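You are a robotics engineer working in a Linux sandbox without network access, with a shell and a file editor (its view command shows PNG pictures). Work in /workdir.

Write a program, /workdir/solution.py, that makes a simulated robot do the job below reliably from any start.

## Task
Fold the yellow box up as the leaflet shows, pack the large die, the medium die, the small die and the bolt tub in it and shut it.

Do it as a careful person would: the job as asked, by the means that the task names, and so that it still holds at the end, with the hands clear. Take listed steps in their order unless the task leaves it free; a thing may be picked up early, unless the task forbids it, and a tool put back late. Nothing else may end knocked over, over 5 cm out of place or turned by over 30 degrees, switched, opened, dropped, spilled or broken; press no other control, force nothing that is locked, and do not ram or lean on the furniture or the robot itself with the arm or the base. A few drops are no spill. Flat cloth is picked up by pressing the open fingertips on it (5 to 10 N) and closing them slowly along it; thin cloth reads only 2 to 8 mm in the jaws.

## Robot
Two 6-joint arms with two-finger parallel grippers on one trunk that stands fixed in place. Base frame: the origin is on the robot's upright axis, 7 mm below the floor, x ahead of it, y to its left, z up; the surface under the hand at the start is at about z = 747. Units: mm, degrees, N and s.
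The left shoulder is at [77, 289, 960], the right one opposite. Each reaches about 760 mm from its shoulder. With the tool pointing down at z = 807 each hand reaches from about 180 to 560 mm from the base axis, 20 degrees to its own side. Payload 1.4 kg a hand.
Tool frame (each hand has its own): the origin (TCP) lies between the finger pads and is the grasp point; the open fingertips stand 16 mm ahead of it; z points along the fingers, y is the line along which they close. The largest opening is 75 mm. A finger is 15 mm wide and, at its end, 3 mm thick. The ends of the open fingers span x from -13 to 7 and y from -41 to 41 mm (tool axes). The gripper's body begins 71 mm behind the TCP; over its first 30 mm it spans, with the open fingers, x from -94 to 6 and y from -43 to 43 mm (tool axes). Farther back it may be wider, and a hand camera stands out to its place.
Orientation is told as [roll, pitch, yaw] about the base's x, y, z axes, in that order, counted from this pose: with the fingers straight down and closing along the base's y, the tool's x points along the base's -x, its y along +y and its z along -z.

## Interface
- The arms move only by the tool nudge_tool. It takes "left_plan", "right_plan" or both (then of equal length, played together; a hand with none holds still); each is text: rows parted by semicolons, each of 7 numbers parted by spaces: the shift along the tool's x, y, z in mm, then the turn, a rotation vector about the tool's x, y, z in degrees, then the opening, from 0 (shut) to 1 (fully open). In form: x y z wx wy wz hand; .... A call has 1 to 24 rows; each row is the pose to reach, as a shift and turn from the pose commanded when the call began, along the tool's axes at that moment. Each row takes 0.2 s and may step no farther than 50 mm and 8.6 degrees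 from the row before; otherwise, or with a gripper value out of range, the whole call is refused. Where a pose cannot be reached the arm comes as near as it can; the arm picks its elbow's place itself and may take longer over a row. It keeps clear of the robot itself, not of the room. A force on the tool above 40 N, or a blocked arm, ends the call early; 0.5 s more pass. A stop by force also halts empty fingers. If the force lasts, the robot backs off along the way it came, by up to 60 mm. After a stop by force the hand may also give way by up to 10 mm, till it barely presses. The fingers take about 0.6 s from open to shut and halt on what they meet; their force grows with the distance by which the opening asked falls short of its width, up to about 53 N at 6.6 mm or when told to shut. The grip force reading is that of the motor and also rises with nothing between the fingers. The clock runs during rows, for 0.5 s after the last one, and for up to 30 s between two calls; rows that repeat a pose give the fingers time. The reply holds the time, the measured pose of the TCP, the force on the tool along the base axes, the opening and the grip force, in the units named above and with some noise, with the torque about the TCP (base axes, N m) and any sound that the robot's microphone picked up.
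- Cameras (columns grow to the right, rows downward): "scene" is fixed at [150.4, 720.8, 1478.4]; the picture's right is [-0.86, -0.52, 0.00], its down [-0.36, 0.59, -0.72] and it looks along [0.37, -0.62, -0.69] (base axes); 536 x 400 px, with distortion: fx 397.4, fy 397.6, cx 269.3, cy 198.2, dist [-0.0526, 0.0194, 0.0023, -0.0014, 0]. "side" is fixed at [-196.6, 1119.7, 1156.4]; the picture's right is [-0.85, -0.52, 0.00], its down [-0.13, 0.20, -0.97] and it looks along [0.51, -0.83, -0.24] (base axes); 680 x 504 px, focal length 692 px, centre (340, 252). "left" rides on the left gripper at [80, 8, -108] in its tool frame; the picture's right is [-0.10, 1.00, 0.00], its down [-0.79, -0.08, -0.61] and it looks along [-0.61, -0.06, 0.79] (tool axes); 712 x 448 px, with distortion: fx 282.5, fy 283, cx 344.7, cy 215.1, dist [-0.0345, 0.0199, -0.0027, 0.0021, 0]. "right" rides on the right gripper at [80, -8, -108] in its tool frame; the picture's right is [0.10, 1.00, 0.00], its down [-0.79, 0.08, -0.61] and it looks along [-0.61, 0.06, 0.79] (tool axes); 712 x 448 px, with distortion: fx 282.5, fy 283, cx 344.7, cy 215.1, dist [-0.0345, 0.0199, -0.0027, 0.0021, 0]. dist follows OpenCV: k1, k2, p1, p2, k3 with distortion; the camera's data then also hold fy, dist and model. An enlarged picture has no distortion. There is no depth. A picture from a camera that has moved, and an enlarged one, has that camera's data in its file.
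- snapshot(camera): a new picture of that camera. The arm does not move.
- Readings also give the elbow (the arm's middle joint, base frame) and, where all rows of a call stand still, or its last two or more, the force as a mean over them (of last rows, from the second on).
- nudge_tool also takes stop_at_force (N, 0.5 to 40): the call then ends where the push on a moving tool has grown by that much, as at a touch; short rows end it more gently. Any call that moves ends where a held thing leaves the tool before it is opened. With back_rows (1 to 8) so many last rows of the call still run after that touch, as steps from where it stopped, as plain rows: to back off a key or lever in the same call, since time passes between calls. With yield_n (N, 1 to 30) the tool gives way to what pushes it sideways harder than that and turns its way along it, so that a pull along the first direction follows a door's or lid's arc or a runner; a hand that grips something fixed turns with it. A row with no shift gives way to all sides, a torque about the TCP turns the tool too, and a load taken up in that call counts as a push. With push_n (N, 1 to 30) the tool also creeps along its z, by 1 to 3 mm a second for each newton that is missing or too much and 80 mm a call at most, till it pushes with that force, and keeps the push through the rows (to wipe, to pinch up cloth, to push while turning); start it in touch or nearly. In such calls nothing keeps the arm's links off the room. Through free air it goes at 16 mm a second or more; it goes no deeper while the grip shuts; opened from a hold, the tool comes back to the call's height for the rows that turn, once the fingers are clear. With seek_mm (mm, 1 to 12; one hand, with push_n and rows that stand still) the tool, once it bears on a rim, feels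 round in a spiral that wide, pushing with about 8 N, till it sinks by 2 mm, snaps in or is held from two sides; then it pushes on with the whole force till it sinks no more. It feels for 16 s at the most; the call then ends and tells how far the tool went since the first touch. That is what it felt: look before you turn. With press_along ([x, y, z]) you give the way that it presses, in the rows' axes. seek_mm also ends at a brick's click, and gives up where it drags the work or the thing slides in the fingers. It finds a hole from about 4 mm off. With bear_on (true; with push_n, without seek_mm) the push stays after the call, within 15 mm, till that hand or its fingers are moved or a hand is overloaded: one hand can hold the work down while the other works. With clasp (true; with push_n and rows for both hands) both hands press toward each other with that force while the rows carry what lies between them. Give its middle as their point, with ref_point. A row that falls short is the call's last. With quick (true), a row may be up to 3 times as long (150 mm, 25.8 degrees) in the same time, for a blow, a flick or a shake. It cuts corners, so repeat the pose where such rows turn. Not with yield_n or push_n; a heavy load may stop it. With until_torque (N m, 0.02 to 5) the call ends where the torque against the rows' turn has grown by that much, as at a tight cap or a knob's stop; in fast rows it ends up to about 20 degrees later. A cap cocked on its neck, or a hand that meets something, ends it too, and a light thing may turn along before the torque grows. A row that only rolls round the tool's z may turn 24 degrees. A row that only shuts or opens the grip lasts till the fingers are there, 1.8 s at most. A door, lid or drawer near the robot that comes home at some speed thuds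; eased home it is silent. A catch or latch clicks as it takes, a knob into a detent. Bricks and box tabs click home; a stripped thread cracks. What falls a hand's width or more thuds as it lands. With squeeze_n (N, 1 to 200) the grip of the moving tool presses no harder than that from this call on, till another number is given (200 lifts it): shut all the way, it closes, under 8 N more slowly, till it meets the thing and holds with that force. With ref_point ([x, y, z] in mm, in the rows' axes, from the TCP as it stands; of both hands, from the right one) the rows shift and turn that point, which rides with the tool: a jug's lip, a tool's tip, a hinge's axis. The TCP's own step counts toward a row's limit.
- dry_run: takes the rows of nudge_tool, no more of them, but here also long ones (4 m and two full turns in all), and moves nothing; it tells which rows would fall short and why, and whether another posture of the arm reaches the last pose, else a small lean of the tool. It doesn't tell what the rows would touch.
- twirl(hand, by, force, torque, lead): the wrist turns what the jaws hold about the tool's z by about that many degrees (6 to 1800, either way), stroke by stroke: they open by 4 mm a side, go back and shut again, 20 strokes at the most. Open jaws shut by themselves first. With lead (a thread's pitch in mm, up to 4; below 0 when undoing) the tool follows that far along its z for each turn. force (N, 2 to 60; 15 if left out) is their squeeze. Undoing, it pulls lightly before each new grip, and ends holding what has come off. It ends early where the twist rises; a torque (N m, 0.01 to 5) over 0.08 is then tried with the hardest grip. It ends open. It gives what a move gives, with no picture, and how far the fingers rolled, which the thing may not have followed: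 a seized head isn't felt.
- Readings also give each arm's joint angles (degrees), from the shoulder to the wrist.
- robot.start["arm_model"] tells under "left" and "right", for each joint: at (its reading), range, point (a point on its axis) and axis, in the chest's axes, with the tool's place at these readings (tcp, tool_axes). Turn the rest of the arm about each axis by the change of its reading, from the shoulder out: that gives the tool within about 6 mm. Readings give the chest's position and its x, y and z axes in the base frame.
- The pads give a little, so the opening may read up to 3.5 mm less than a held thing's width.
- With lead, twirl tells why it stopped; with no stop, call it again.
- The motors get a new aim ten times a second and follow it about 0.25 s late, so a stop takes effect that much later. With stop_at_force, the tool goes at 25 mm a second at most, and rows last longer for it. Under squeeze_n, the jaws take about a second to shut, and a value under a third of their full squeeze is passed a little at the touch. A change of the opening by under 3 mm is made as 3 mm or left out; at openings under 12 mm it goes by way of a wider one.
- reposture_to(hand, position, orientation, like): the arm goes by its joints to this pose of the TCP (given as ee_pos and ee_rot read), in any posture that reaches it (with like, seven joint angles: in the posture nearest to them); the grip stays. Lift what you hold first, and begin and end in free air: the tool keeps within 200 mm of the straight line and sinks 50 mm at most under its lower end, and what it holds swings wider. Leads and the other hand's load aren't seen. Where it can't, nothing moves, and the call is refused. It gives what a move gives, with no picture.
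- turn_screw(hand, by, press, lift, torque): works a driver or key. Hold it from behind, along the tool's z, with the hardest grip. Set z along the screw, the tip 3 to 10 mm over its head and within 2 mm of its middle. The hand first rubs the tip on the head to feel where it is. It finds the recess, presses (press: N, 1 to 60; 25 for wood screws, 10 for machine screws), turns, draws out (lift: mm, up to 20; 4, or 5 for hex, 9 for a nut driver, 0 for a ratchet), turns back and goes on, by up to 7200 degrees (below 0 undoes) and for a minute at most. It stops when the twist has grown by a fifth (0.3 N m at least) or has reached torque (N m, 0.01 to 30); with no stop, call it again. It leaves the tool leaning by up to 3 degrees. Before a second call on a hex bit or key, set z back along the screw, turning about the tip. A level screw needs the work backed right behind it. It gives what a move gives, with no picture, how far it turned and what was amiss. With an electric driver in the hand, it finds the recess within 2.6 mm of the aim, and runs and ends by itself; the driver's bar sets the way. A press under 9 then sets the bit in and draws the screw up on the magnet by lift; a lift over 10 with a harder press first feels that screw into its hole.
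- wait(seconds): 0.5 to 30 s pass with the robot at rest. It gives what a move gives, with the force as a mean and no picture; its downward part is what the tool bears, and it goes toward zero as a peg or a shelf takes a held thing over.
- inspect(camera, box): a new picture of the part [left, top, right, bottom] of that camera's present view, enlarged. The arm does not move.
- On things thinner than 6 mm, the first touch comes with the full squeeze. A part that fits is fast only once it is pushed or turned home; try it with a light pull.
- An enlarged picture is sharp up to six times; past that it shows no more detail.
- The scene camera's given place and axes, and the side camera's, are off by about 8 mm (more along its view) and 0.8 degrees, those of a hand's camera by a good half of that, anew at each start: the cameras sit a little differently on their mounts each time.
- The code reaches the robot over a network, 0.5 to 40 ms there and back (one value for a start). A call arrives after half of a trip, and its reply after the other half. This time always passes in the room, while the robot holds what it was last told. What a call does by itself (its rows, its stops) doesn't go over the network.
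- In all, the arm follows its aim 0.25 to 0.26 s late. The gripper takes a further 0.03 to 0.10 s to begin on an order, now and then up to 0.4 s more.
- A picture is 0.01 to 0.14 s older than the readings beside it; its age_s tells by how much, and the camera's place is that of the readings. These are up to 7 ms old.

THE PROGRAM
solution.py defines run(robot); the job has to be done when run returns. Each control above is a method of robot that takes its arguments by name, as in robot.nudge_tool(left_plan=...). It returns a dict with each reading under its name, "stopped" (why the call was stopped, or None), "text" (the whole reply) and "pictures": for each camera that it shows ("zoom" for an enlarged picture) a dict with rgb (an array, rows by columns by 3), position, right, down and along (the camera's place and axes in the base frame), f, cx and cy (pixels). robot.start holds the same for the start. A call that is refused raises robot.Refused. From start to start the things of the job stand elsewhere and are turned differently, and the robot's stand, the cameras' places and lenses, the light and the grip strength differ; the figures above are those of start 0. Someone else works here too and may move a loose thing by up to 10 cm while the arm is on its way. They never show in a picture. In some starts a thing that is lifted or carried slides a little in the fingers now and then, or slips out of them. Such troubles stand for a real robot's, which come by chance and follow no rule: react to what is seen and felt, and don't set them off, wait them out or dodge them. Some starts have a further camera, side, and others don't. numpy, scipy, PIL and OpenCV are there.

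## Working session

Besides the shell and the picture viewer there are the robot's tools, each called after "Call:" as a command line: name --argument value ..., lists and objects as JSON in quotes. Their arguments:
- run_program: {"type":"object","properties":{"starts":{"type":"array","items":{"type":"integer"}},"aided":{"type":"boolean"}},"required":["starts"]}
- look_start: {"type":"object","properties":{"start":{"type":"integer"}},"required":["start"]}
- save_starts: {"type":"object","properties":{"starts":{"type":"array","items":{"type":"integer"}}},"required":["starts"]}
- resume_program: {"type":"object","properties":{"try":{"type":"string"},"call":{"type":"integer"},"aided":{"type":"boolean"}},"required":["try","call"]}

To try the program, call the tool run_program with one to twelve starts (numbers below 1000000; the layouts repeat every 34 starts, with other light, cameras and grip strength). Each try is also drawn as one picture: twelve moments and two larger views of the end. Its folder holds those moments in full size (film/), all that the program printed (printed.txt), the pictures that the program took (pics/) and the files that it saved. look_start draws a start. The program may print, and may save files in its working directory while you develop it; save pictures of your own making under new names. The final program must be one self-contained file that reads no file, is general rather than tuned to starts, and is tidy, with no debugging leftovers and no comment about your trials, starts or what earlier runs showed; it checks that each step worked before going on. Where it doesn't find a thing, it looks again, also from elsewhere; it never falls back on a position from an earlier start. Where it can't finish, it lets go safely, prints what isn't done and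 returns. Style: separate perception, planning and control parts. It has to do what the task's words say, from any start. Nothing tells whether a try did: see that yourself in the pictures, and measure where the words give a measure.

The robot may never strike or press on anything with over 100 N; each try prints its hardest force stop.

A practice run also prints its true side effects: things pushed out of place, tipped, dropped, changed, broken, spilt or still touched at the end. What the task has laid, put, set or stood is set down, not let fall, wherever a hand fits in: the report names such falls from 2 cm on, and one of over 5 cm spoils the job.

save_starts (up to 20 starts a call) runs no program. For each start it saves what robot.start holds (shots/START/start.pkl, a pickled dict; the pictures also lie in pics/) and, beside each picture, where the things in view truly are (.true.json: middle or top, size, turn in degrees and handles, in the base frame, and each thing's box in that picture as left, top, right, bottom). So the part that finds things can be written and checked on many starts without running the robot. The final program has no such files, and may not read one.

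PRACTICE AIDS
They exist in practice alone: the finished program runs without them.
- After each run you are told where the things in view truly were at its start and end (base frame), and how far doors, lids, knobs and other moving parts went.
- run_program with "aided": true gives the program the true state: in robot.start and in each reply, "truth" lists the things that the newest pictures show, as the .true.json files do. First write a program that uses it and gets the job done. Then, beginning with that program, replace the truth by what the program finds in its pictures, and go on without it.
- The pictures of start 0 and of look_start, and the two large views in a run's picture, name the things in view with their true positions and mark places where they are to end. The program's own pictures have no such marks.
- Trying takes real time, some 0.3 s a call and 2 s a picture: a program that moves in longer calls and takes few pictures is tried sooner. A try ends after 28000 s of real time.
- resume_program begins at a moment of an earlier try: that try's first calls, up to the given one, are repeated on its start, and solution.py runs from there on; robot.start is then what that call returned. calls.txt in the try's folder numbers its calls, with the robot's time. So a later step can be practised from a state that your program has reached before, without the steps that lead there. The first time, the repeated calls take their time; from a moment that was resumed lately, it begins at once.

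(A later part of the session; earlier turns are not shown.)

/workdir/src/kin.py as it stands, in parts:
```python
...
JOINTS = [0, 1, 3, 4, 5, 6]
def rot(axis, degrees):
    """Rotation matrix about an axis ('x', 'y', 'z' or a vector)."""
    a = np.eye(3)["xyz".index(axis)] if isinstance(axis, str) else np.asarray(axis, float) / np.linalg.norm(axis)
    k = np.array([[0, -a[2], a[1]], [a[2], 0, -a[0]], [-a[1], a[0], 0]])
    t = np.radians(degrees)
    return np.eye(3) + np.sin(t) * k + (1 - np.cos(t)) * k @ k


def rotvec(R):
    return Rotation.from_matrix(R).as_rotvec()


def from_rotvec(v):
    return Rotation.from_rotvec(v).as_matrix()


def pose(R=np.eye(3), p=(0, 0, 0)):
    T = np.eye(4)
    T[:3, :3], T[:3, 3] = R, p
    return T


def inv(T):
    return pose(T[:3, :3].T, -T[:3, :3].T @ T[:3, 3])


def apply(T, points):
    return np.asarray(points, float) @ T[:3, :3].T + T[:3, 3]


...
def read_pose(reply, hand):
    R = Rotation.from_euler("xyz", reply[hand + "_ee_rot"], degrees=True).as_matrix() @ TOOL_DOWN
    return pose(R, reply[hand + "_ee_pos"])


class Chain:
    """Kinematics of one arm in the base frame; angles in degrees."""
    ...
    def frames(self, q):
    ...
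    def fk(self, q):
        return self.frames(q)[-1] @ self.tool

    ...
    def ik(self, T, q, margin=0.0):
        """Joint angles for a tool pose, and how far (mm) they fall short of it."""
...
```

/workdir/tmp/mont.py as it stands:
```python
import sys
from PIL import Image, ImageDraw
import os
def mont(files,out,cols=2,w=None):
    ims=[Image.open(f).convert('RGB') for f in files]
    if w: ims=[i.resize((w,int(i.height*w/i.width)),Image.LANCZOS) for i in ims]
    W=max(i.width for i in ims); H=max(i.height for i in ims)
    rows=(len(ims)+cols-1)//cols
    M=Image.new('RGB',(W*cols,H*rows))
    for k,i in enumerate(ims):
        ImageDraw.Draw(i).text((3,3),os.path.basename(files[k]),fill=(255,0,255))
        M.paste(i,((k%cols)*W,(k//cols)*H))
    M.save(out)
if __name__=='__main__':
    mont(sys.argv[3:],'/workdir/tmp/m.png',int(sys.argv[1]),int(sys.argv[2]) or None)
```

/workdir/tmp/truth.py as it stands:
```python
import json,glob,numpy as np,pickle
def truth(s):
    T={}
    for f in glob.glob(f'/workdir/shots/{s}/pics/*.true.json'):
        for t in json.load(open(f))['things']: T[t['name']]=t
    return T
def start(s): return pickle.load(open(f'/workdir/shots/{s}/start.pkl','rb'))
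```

View /workdir/tmp/m.png

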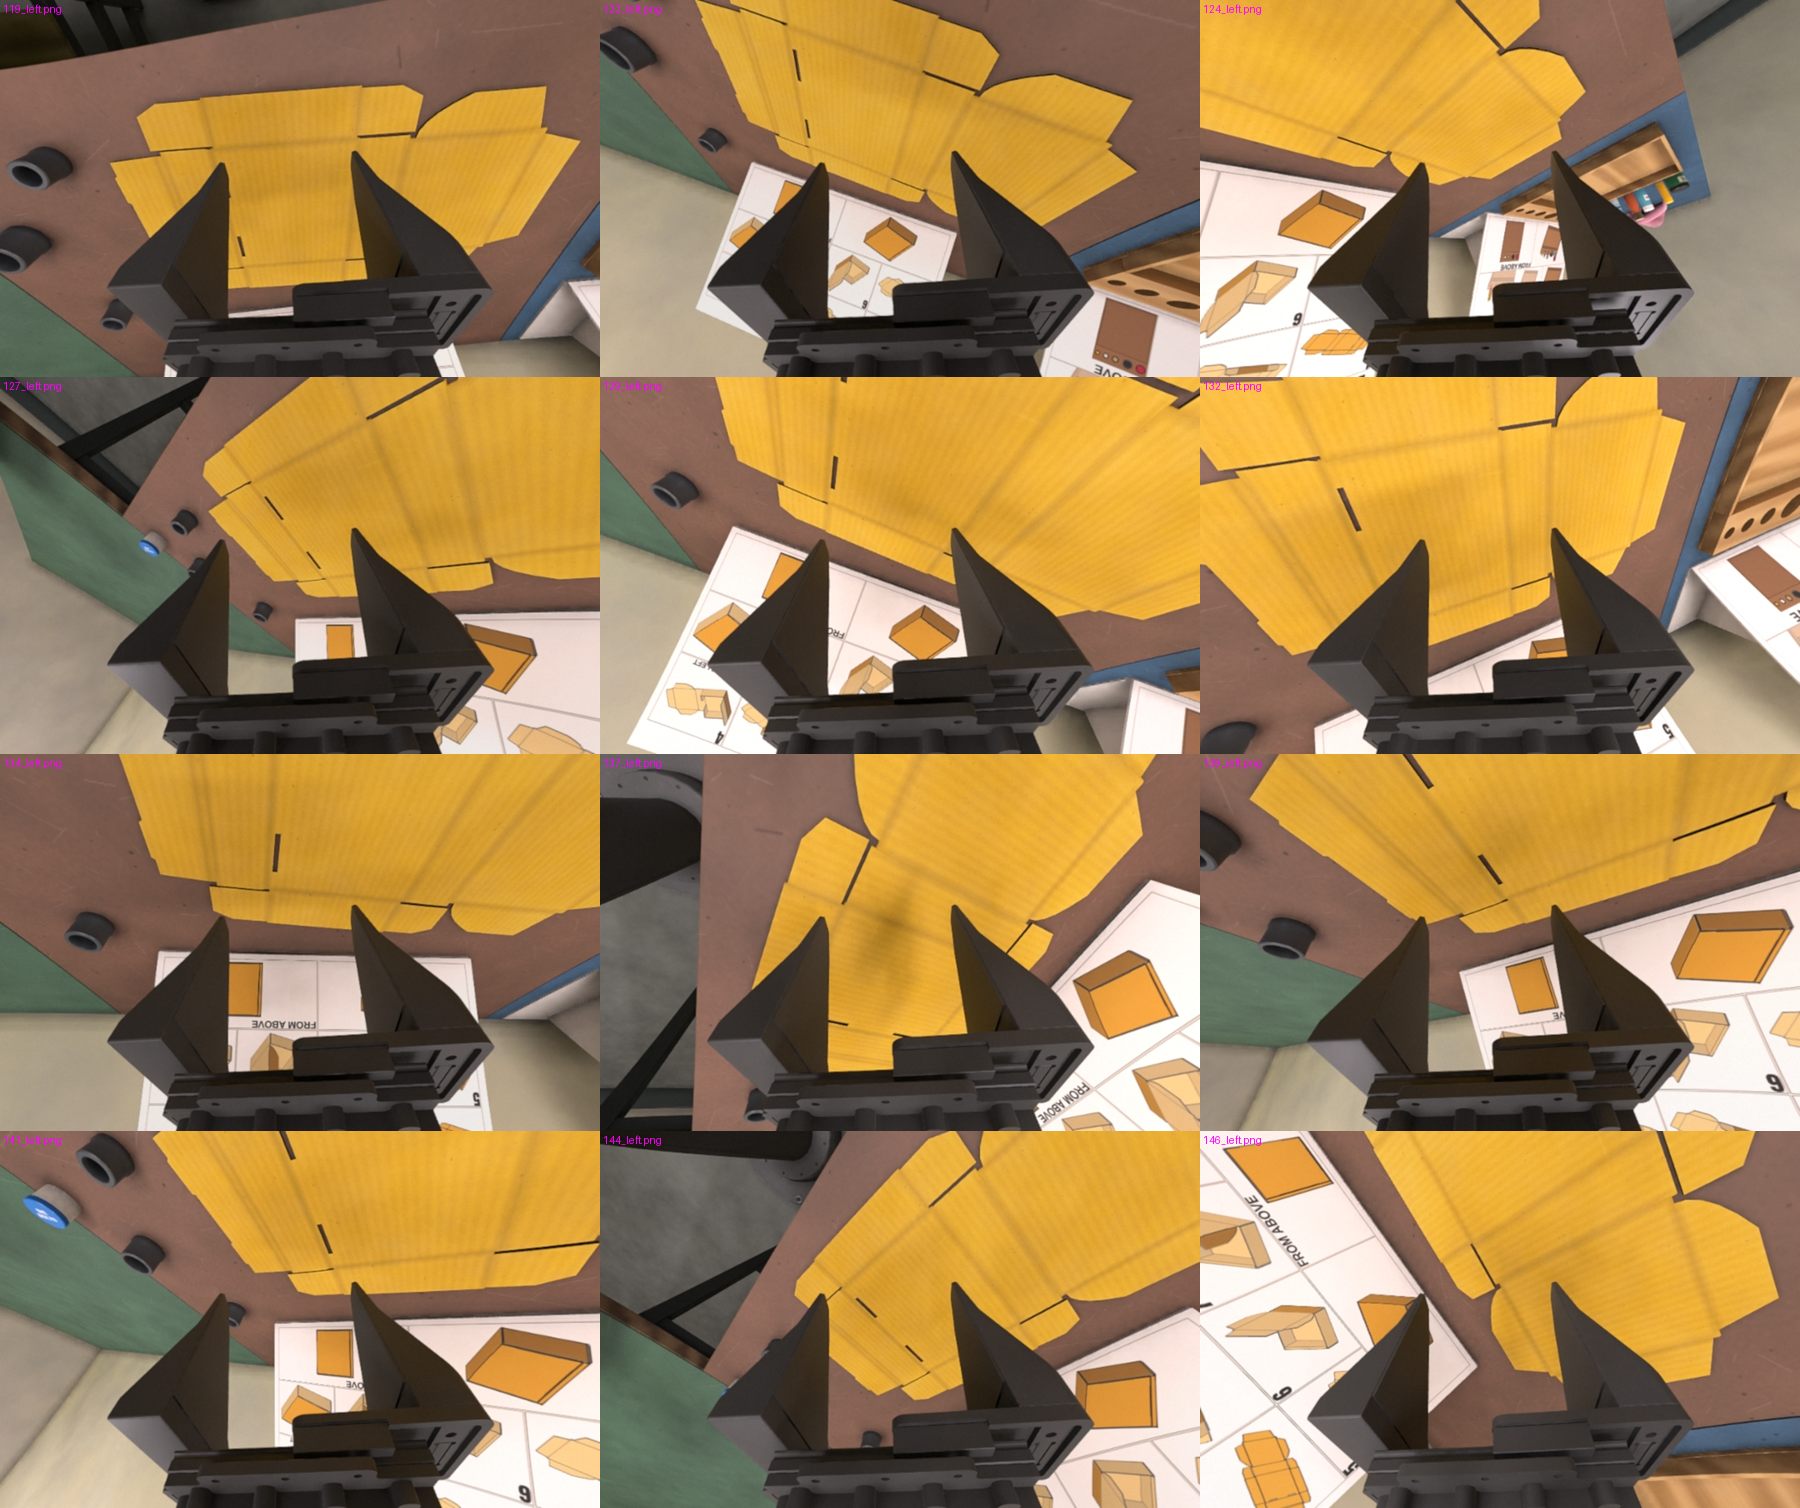

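```bash
cd /workdir; cat > src/cam.py <<'E'
import cv2


class View:
    """One picture with its lens and the camera's pose (x right, y down, z along)."""

    def __init__(self, picture):
        self.rgb = np.ascontiguousarray(picture["rgb"])
        self.height, self.width = self.rgb.shape[:2]
        self.f = np.array([picture["f"], picture.get("fy", picture["f"])], float)
        self.centre = np.array([picture["cx"], picture["cy"]], float) - 0.5
        self.dist = np.array(picture.get("dist", np.zeros(5)), float)
        axes = np.array([picture["right"], picture["down"], picture["along"]], float).T
        self.pose = pose(Rotation.from_matrix(axes).as_matrix(), picture["position"])

    def distort(self, xy):
        k1, k2, p1, p2, k3 = self.dist
        x, y = xy[..., 0], xy[..., 1]
        r2 = np.minimum(x * x + y * y, 4.0)
        k = 1 + r2 * (k1 + r2 * (k2 + r2 * k3))
        return np.stack([x * k + 2 * p1 * x * y + p2 * (r2 + 2 * x * x),
                         y * k + p1 * (r2 + 2 * y * y) + 2 * p2 * x * y], -1)

    def project(self, points, at=None):
        """Pixels of base-frame points; far outside the picture for those behind the camera."""
        p = apply(inv(self.pose if at is None else at), points)
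        z = p[..., 2:]
        return np.where(z > 5, self.distort(p[..., :2] / np.maximum(z, 5)) * self.f + self.centre, -1e4)

    def rays(self, pixels):
        seen = (np.asarray(pixels, float) - self.centre) / self.f
        xy = seen.copy()
        for _ in range(12):
            xy += seen - self.distort(xy)
        d = np.concatenate([xy, np.ones_like(xy[..., :1])], -1) @ self.pose[:3, :3].T
        return d / np.linalg.norm(d, axis=-1, keepdims=True)

    def on_level(self, pixels, z):
        d = self.rays(pixels)
        return self.pose[:3, 3] + d * ((z - self.pose[2, 3]) / np.minimum(d[..., 2:], -1e-3))

    def inside(self, pixels, margin=0):
        return ((pixels >= margin) & (pixels <= np.array([self.width, self.height]) - 1 - margin)).all(-1)


def sample(image, pixels):
    """Bilinear values of an image at an array of pixels."""
    p = np.asarray(pixels, np.float32).reshape(-1, 2)
    pad = -len(p) % 1000
    p = np.concatenate([p, np.zeros((pad, 2), np.float32)]).reshape(-1, 1000, 2)
    out = cv2.remap(image, p, None, cv2.INTER_LINEAR, borderMode=cv2.BORDER_REPLICATE)
    out = out.reshape((-1,) + image.shape[2:])
    return out[:len(out) - pad].reshape(np.shape(pixels)[:-1] + image.shape[2:])
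E
cat > tmp/lib.py <<'E'
import json,pickle,glob,os,sys
from PIL import Image
for _f in ['kin','cam','blank','percept']:
    if os.path.exists(f'/workdir/src/{_f}.py'): exec(open(f'/workdir/src/{_f}.py').read())
sys.path.insert(0,'/workdir/tmp')
from truth import truth,start
from mont import mont
np.set_printoptions(precision=2,suppress=True,linewidth=200)
def loadpic(f):
    d=json.load(open(f[:-4]+'.json')); d['rgb']=np.array(Image.open(f).convert('RGB')); return d
def loadview(f): return View(loadpic(f))
def save(a,f='/workdir/tmp/m.png'): Image.fromarray(a).save(f)
E
cat > tmp/a3.py <<'E'
from lib import *
v=loadview('/workdir/runs/004_start0/pics/119_left.png')
B=pose(rot('z',1.7),[498.6,177.3,750])
s=3.2
Y,X=np.meshgrid(np.arange(-200,320,1/s),np.arange(-160,160,1/s))
P=apply(B,np.stack([X,Y,0*X],-1))
im=sample(v.rgb,v.project(P)).copy()
for y in (-71.5,71.5,-119.6,-126.4,119.6,252.7): cv2.line(im,(int((y+200)*s),0),(int((y+200)*s),2000),(0,0,255),1)
for x in (-86.5,86.5): cv2.line(im,(0,int((x+160)*s)),(3000,int((x+160)*s)),(0,0,255),1)
save(im)
E
cd tmp; python3 a3.py
```

```text
(no output)
```

View /workdir/tmp/m.png

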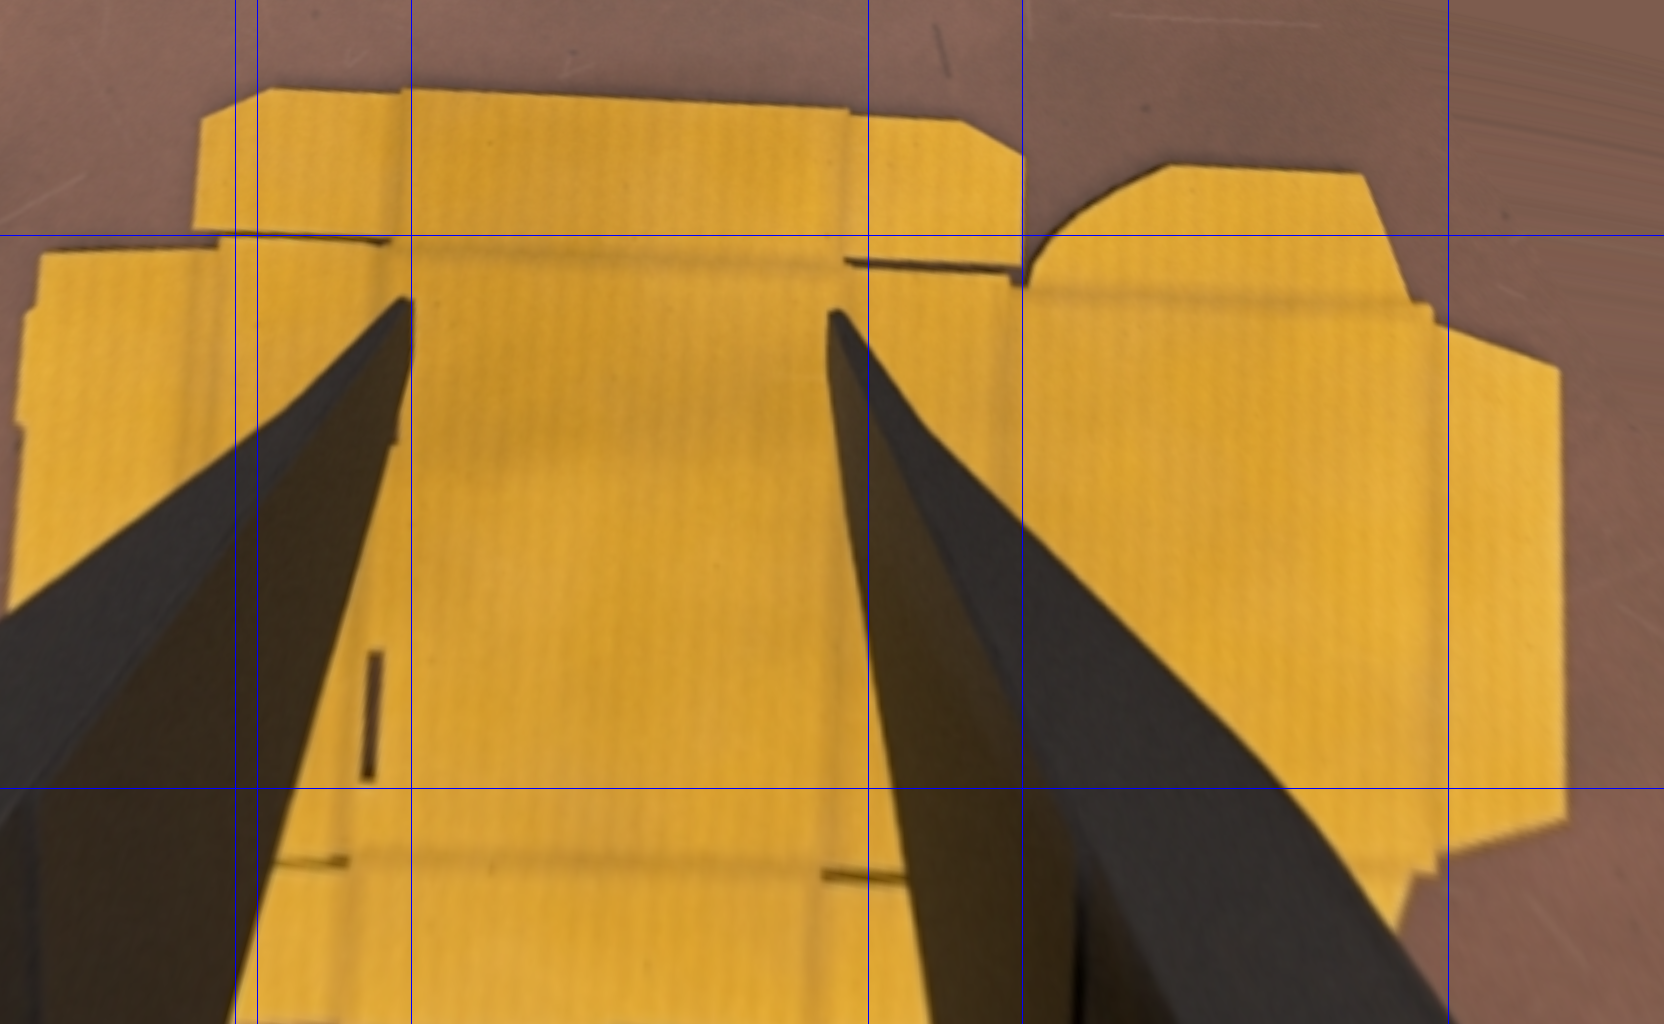

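```bash
cd /workdir; cat > tmp/a4.py <<'E'
from lib import *
from scipy.optimize import least_squares
half=np.array([(0,-171.5),(25,-171.5),(26,-174),(62,-174),(63,-171.5),(82,-171.5),(82,-119.6),(86.5,-119.6),(86.5,-70),(88,-70),(88,-127),(122,-127),(133,-107),(133,-69.5),(134.7,-69.5),(134.7,69.5),(133,69.5),(133,103),(122,122.5),(88,122.5),(88,70),(85,70),(85,119.6),(82,119.6),(82,126),(90,129),(98,136),(108,149),(118.5,169),(118.5,231),(83,246),(83,252.7),(77.5,252.7),(64,291.9),(0,291.9)],float)
def full(h): return np.vstack([h,(h[::-1]*[-1,1])[1:-1]])
def yel(rgb):
    a=rgb.astype(np.float32); return (np.minimum(a[...,0],a[...,1]*1.25)-a[...,2])
def samples(h,step=3):
    P=full(h); idx=[];ts=[]
    for i in range(len(P)):
        L=np.linalg.norm(P[(i+1)%len(P)]-P[i])
        if L<7 or i in(8,20,len(P)-9,len(P)-21): continue
        if i in (9,19,7,21,len(P)-10,len(P)-20,len(P)-8,len(P)-22): continue
        for t in np.arange(2,L-1.9,step): idx.append(i);ts.append(t/L)
    return np.array(idx),np.array(ts)
def pts(h,idx,ts):
    P=full(h); a=P[idx];b=P[(idx+1)%len(P)]
    p=a+(b-a)*ts[:,None]; d=(b-a)/np.linalg.norm(b-a,axis=1)[:,None]
    return np.c_[p,0*ts],np.c_[d[:,1],-d[:,0],0*ts]
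def match(v,Y,T,p,n,reach):
    u=v.project(p,T); t=v.project(p+np.cross([0,0,1],n)*0.5,T)-u; o=v.project(p+n*0.5,T)-u
    nn=np.c_[t[:,1],-t[:,0]]; nn/=np.linalg.norm(nn,axis=1)[:,None]+1e-9; nn*=np.sign((nn*o).sum(1))[:,None]
    s=np.arange(-reach-2,reach+2.01,0.5)
    prof=sample(Y,u[:,None]+nn[:,None]*s[None,:,None])
    g=prof[:,:-4]-prof[:,4:]; k=g[:,1:-1].argmax(1)+1; r=np.arange(len(k))
    a,b,c=g[r,k-1],g[r,k],g[r,k+1]; off=s[2:-2][k]+0.5*np.clip(0.5*(a-c)/np.minimum(a-2*b+c,-1e-6),-1,1)
    q=u+nn*off[:,None]
    outside=sample(v.rgb,q+nn*5).astype(float).max(1)
    ok=v.inside(q,4)&(b>25)&(outside>75)
    return q,nn,ok
def dT(x): return pose(from_rotvec(x[:3]/300),x[3:6])
B=pose(rot('z',1.7),[498.6,177.3,750])
fs=sorted(glob.glob('/workdir/runs/004_start0/pics/*left.png'))[-33:]
V=[loadview(f) for f in fs]; Ys=[yel(v.rgb) for v in V]
idx,ts=samples(half); p,n=pts(half,idx,ts)
Ts=[]
corr=np.eye(4)
for v,Y in zip(V,Ys):
    T=inv(B)@v.pose@corr
    for reach in (30,20,12,6,3,3):
        q,nn,ok=match(v,Y,T,p,n,reach)
        f=lambda x:np.r_[((v.project(p[ok],T@dT(x))-q[ok])*nn[ok]).sum(1),x*0.02]
        s=least_squares(f,np.zeros(6),loss='cauchy',f_scale=reach/6); T=T@dT(s.x)
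    Ts.append(T); D=inv(v.pose)@B@T
    if len(Ts)==1: corr=D
good=[]
for it in range(3):
    M=[match(v,Y,T,*pts(half,idx,ts),3) for v,Y,T in zip(V,Ys,Ts)]
    use=[i for i in range(len(V)) if M[i][2].sum()>120]
    h0=half.copy()
    def f(x):
        h=h0+x[:2*len(h0)].reshape(-1,2); p,_=pts(h,idx,ts); out=[x[:2*len(h0)]*0.15,20*np.array([h[14,0]-134.7,h[15,0]-134.7,h[0,0],h[-1,0],h[12,1]*0+h[-1,1]-291.9,h[0,1]-h[1,1],h[-1,1]-h[-2,1],h[10,1]+127,h[11,1]+127])*np.array([1,1,1,1,.3,1,1,.3,.3])]
        for k,i in enumerate(use):
            q,nn,ok=M[i]; out.append(((V[i].project(p[ok],Ts[i]@dT(x[2*len(h0)+6*k:][:6]))-q[ok])*nn[ok]).sum(1))
        return np.concatenate(out)
    s=least_squares(f,np.zeros(2*len(h0)+6*len(use)),loss='soft_l1',f_scale=0.3,max_nfev=12)
    half=h0+s.x[:2*len(h0)].reshape(-1,2)
    for k,i in enumerate(use): Ts[i]=Ts[i]@dT(s.x[2*len(h0)+6*k:][:6])
    print(len(use),np.median(np.abs(s.fun)))
print(half.round(1).tolist())
pickle.dump((fs,Ts,use),open('ba.pkl','wb'))
for i in use:
    D=inv(V[i].pose)@B@Ts[i]; print(fs[i][-12:-9],M[i][2].sum(),D[:3,3],np.degrees(rotvec(D[:3,:3])))
s=3.2
Yg,X=np.meshgrid(np.arange(-185,300,1/s),np.arange(-145,10,1/s))
acc=[]
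for i in use:
  for sg in (1,-1):
    u=V[i].project(np.stack([X*sg,Yg,0*X],-1),Ts[i]); im=sample(V[i].rgb,u).astype(np.float32)
    res=np.linalg.norm(np.gradient(u,axis=0),axis=-1)*np.linalg.norm(np.gradient(u,axis=1),axis=-1)
    w=V[i].inside(u,2)*(u[...,1]<175)*np.minimum(res,1)**3; acc.append((im*w[...,None],w))
im=(sum(a for a,w in acc)/(sum(w for a,w in acc)[...,None]+1e-12)).astype(np.uint8)
for x,y in half: cv2.circle(im,(int((y+185)*s),int((145-x)*s)),2,(0,0,255),-1)
for y in (-71.5,71.5,-119.6,-126.4,119.6,252.7): cv2.line(im,(int((y+185)*s),440),(int((y+185)*s),2000),(0,0,255),1)
save(im)
E
cd tmp; time python3 a4.py
```

```text
32 0.09200209620297438
31 0.06555210825420896
31 0.06108713016448919
[[0.0, -171.4], [25.0, -171.4], [26.0, -174.1], [62.0, -174.6], [62.9, -171.7], [81.1, -171.2], [84.3, -119.2], [86.5, -119.6], [86.5, -70.0], [88.0, -70.0], [88.0, -127.0], [122.8, -127.0], [132.8, -106.8], [132.8, -69.4], [134.7, -70.0], [134.7, 68.8], [132.7, 70.0], [132.8, 105.2], [122.7, 125.2], [87.8, 125.3], [88.0, 70.0], [85.0, 70.0], [85.0, 119.6], [82.0, 119.6], [81.3, 126.9], [90.1, 129.0], [99.2, 135.1], [110.2, 148.6], [122.1, 171.0], [122.1, 232.1], [83.1, 247.4], [83.0, 252.7], [77.8, 253.3], [65.6, 294.0], [0.0, 294.0]]
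107 306 [0.63 3.31 3.36] [ 2.92  1.89 -1.68]
119 307 [0.18 3.6  3.71] [ 2.89  2.16 -1.92]
122 335 [-3.21  2.32  3.8 ] [ 3.11  2.44 -2.52]
124 222 [-2.77  2.97  9.4 ] [ 2.14  2.27 -0.62]
127 246 [-2.65  2.77  1.88] [ 1.87  1.67 -3.53]
129 162 [0.43 4.96 4.35] [ 3.08  2.45 -1.79]
132 240 [2.09 3.88 6.49] [ 2.49  1.69 -2.09]
134 190 [3.   2.24 6.71] [ 3.29  2.61 -1.08]
137 159 [-1.18 -3.18  2.91] [ 1.7  -0.23 -3.2 ]
139 180 [ 5.27 -0.66  0.94] [ 3.19  1.32 -2.39]
141 164 [1.84 1.05 1.24] [ 3.09  1.85 -2.71]
144 255 [1.37 0.39 0.76] [ 1.67  1.14 -3.49]
146 220 [-6.99  4.08  5.3 ] [ 2.73  3.31 -1.89]
149 202 [-5.7  -4.27  2.49] [ 3.14  0.84 -2.42]
151 215 [-8.6   3.98  7.9 ] [ 1.5   4.19 -1.25]
154 268 [1.31 0.6  1.07] [ 2.89  1.6  -3.16]
156 168 [-7.84  5.37  5.65] [ 1.24  2.9  -0.87]
159 224 [-0.12  4.18  8.47] [ 2.65  2.62 -1.58]
161 208 [-4.48  0.01 11.23] [0.74 3.31 0.3 ]
163 200 [-7.49  2.32  7.99] [ 1.42  3.73 -1.2 ]
166 220 [-10.63   3.93   6.94] [ 1.14  3.43 -1.02]
168 270 [-12.35   4.74   7.93] [ 0.34  3.42 -1.17]
170 186 [-8.33  2.26  8.19] [ 0.98  4.18 -0.85]
172 161 [-5.65  0.09  7.85] [ 1.83  4.11 -0.41]
175 203 [-9.79  2.09 11.19] [ 0.29  3.86 -0.95]
177 295 [-5.65  7.44  7.49] [ 1.97  3.06 -1.77]
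179 204 [-1.45 -2.41  2.32] [ 3.55  1.42 -2.61]
182 248 [-5.12  3.11  6.89] [ 1.85  2.95 -0.64]
184 368 [-2.25  3.24  2.42] [ 2.7   1.37 -2.75]
186 123 [5.86 0.95 4.09] [ 1.54  0.94 -2.04]
189 169 [-11.02   1.04   5.62] [ 1.38  3.95 -1.27]
real	0m33.403s
user	0m40.102s
sys	0m1.755s
```

View /workdir/tmp/m.png

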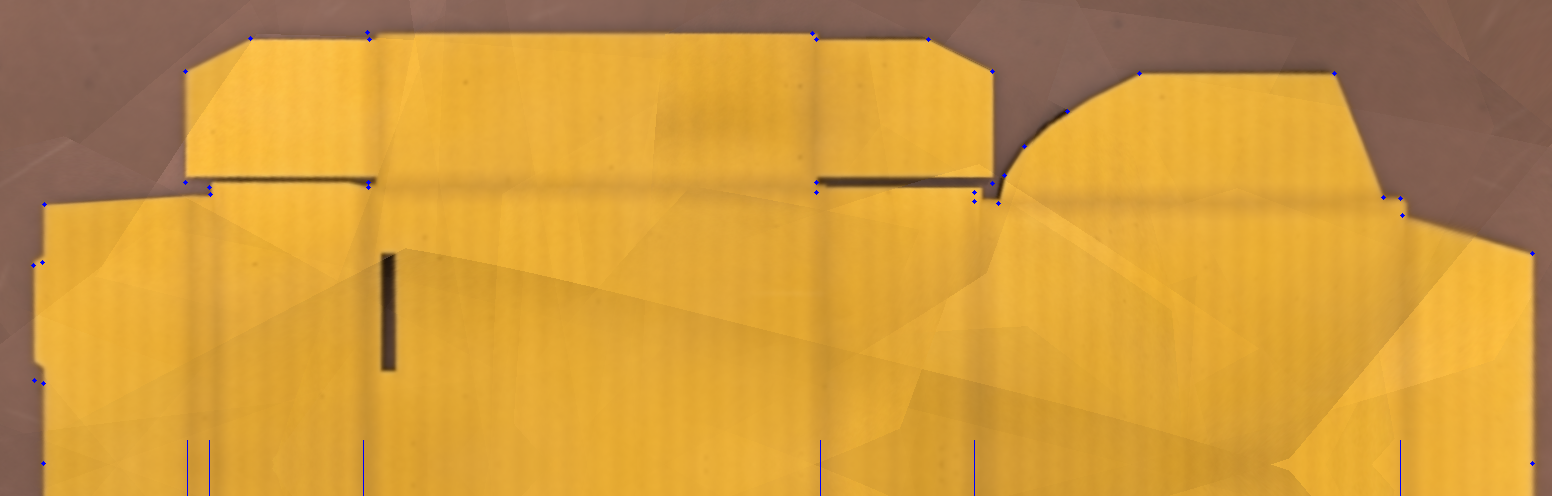

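```bash
cd /workdir; cat > tmp/a5.py <<'E'
from lib import *
from scipy.optimize import least_squares
fs,Ts,use=pickle.load(open('ba.pkl','rb'))
L=pickle.load(open('/workdir/runs/004_start0/log.pkl','rb'))
ch=Chain(L[0][2],'left')
snaps=[];prev=None;dirs=np.zeros(6)
for i,(n,a,r) in enumerate(L):
    if r and 'left_ee_pos' in r:
        q,_=ch.ik(read_pose(r,'left'),np.array(r['left_joint angles'])[JOINTS])
        if prev is not None: dirs=np.clip(dirs+(q-prev)/0.5,-1,1)
        prev=q
    if n=='snapshot': snaps.append((q,dirs.copy(),r['pictures']['left']))
snaps=snaps[-33:]
Q=np.array([snaps[i][0] for i in use]);Dr=np.array([snaps[i][1] for i in use])
V=[loadview(fs[i]) for i in use]
M=[inv(ch.fk(q))@v.pose for q,v in zip(Q,V)]
print(np.mean([m[:3,3] for m in M],0),np.std([m[:3,3] for m in M],0)); M0=M[0]; print(M0[:3,:3].round(4).tolist())
Tb=[pose(p=(0,-1.3,0))@Ts[i] for i in use]
def grav(q):
    F=ch.frames(q); T=F[-1]@ch.tool
    P=np.einsum('nij,nj->ni',F[:,:3,:3],ch.points)+F[:,:3,3]; W=np.einsum('nij,nj->ni',F[:,:3,:3],ch.axes)
    coms=[(1,1.4,(P[1]+P[2])/2),(2,1.0,(P[2]+P[3])/2),(3,.4,(P[3]+P[4])/2),(4,.4,(P[4]+P[5])/2),(5,.6,apply(T,[-40,0,-95]))]
    return np.array([sum(W[j]@np.cross((c-P[j])/1000,[0,0,-9.81*m]) for k,m,c in coms if k>=j) for j in range(6)])
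G=np.array([grav(q) for q in Q]); print(G.mean(0),G.std(0))
def dT(x): return pose(from_rotvec(np.radians(x[:3])),x[3:6])
def model(x,k,on):
    q=Q[k]+x[:6]+on[0]*x[16:22]*G[k]+on[1]*x[22:28]*Dr[k]+on[2]*x[28:34]*np.tanh(G[k]/0.1)+on[3]*x[34:40]*(Q[k]-Q.mean(0))/50
    B=pose(rot('z',1.7+x[15]),np.array([498.6,177.3,750])+x[12:15])
    return inv(B)@ch.fk(q)@M0@dT(x[6:12])
sig=np.r_[[2]*6,[.5]*3,[4]*3,[.5]*3,.3,[.3,.3,.3,2,2,2],[1]*6,[1]*6,[1]*6]
for on in [(0,0,0,0),(1,0,0,0),(0,1,0,0),(1,1,0,0),(1,1,1,0),(1,1,1,1)]:
    def res(x):
        out=[]
        for k in range(len(Q)):
            A=model(x,k,on)@inv(M0);Bm=Tb[k]@inv(M0)
            out.append(np.r_[A[:3,3]-Bm[:3,3],np.degrees(rotvec(A[:3,:3].T@Bm[:3,:3]))*4])
        return np.array(out)
    s=least_squares(lambda x:np.r_[res(x).ravel(),x/sig],np.zeros(40),loss='soft_l1')
    x=s.x; print(on,'rms',np.sqrt((res(x)**2).mean(0)),'\n off',x[:6],'mount',x[6:12],'box',x[12:16],'\n sag',x[16:22],'lash',x[22:28],'glash',x[28:34],'scale',x[34:40])
E
cd tmp; time python3 a5.py
```

```text
[  80.05    8.89 -107.6 ] [0.21 0.47 0.27]
[[-0.0952, -0.7865, -0.6102], [0.9955, -0.0751, -0.0585], [0.0001, -0.613, 0.7901]]
[ 0.    8.97  4.67  0.38  0.04 -0.  ] [0.   1.64 0.35 0.27 0.11 0.01]
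(0, 0, 0, 0) rms [1.95 1.72 1.27 1.78 0.9  1.52] 
 off [-0.54  0.25  0.26  1.72 -0.54  2.44] mount [ 0.71  0.24  0.05  0.02 -0.33  2.52] box [-7.65  0.06  0.11  0.29] 
 sag [0. 0. 0. 0. 0. 0.] lash [0. 0. 0. 0. 0. 0.] glash [0. 0. 0. 0. 0. 0.] scale [0. 0. 0. 0. 0. 0.]
(1, 0, 0, 0) rms [1.76 1.69 1.23 1.8  0.64 1.6 ] 
 off [-0.61 -0.19  0.16  1.81 -0.54  2.3 ] mount [ 0.71  0.22  0.04 -0.05 -1.72  4.23] box [-7.38  0.07  0.04  0.21] 
 sag [ 0.    0.03 -0.04  0.99 -0.08  0.44] lash [0. 0. 0. 0. 0. 0.] glash [0. 0. 0. 0. 0. 0.] scale [0. 0. 0. 0. 0. 0.]
(0, 1, 0, 0) rms [1.78 1.54 1.11 1.71 0.77 1.31] 
 off [-0.64  0.64 -0.34  1.91 -0.54  2.37] mount [ 0.69  0.24  0.05  0.01 -0.38  2.56] box [-5.85  0.06 -0.05  0.29] 
 sag [-0. -0.  0. -0. -0. -0.] lash [-0.19 -0.09  0.03 -0.11 -0.07 -0.1 ] glash [0. 0. 0. 0. 0. 0.] scale [0. 0. 0. 0. 0. 0.]
(1, 1, 0, 0) rms [1.71 1.49 1.07 1.73 0.65 1.37] 
 off [-0.64  0.12 -0.22  1.84 -0.52  2.36] mount [ 0.69  0.23  0.05 -0.1  -0.88  3.31] box [-6.32  0.06  0.03  0.28] 
 sag [-0.    0.03 -0.    0.58 -0.32  0.02] lash [-0.18 -0.09  0.01 -0.05 -0.09 -0.1 ] glash [0. 0. 0. 0. 0. 0.] scale [0. 0. 0. 0. 0. 0.]
(1, 1, 1, 0) rms [1.67 1.49 1.09 1.7  0.64 1.35] 
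 off [-0.64  0.11 -0.18  1.8  -0.53  2.36] mount [ 0.69  0.23  0.05 -0.08 -0.84  3.27] box [-6.31  0.06  0.04  0.28] 
 sag [-0.    0.03 -0.    0.37 -0.52  0.01] lash [-0.18 -0.1   0.01 -0.05 -0.09 -0.09] glash [-0.    0.03 -0.05  0.15  0.03  0.02] scale [0. 0. 0. 0. 0. 0.]
(1, 1, 1, 1) rms [1.51 1.39 1.06 1.69 0.65 1.31] 
 off [-0.64  0.93 -0.71  1.74 -0.53  2.38] mount [ 0.69  0.21  0.04 -0.24 -0.17  2.81] box [-4.59  0.06 -0.03  0.32] 
 sag [ 0.   -0.03  0.04  0.62 -0.51 -0.06] lash [-0.15 -0.1   0.   -0.06 -0.08 -0.13] glash [ 0.    0.22 -0.17  0.15  0.1  -0.17] scale [-0.57  0.44  0.2   0.35  0.12  0.11]
real	0m16.521s
user	0m23.873s
sys	0m0.083s
```

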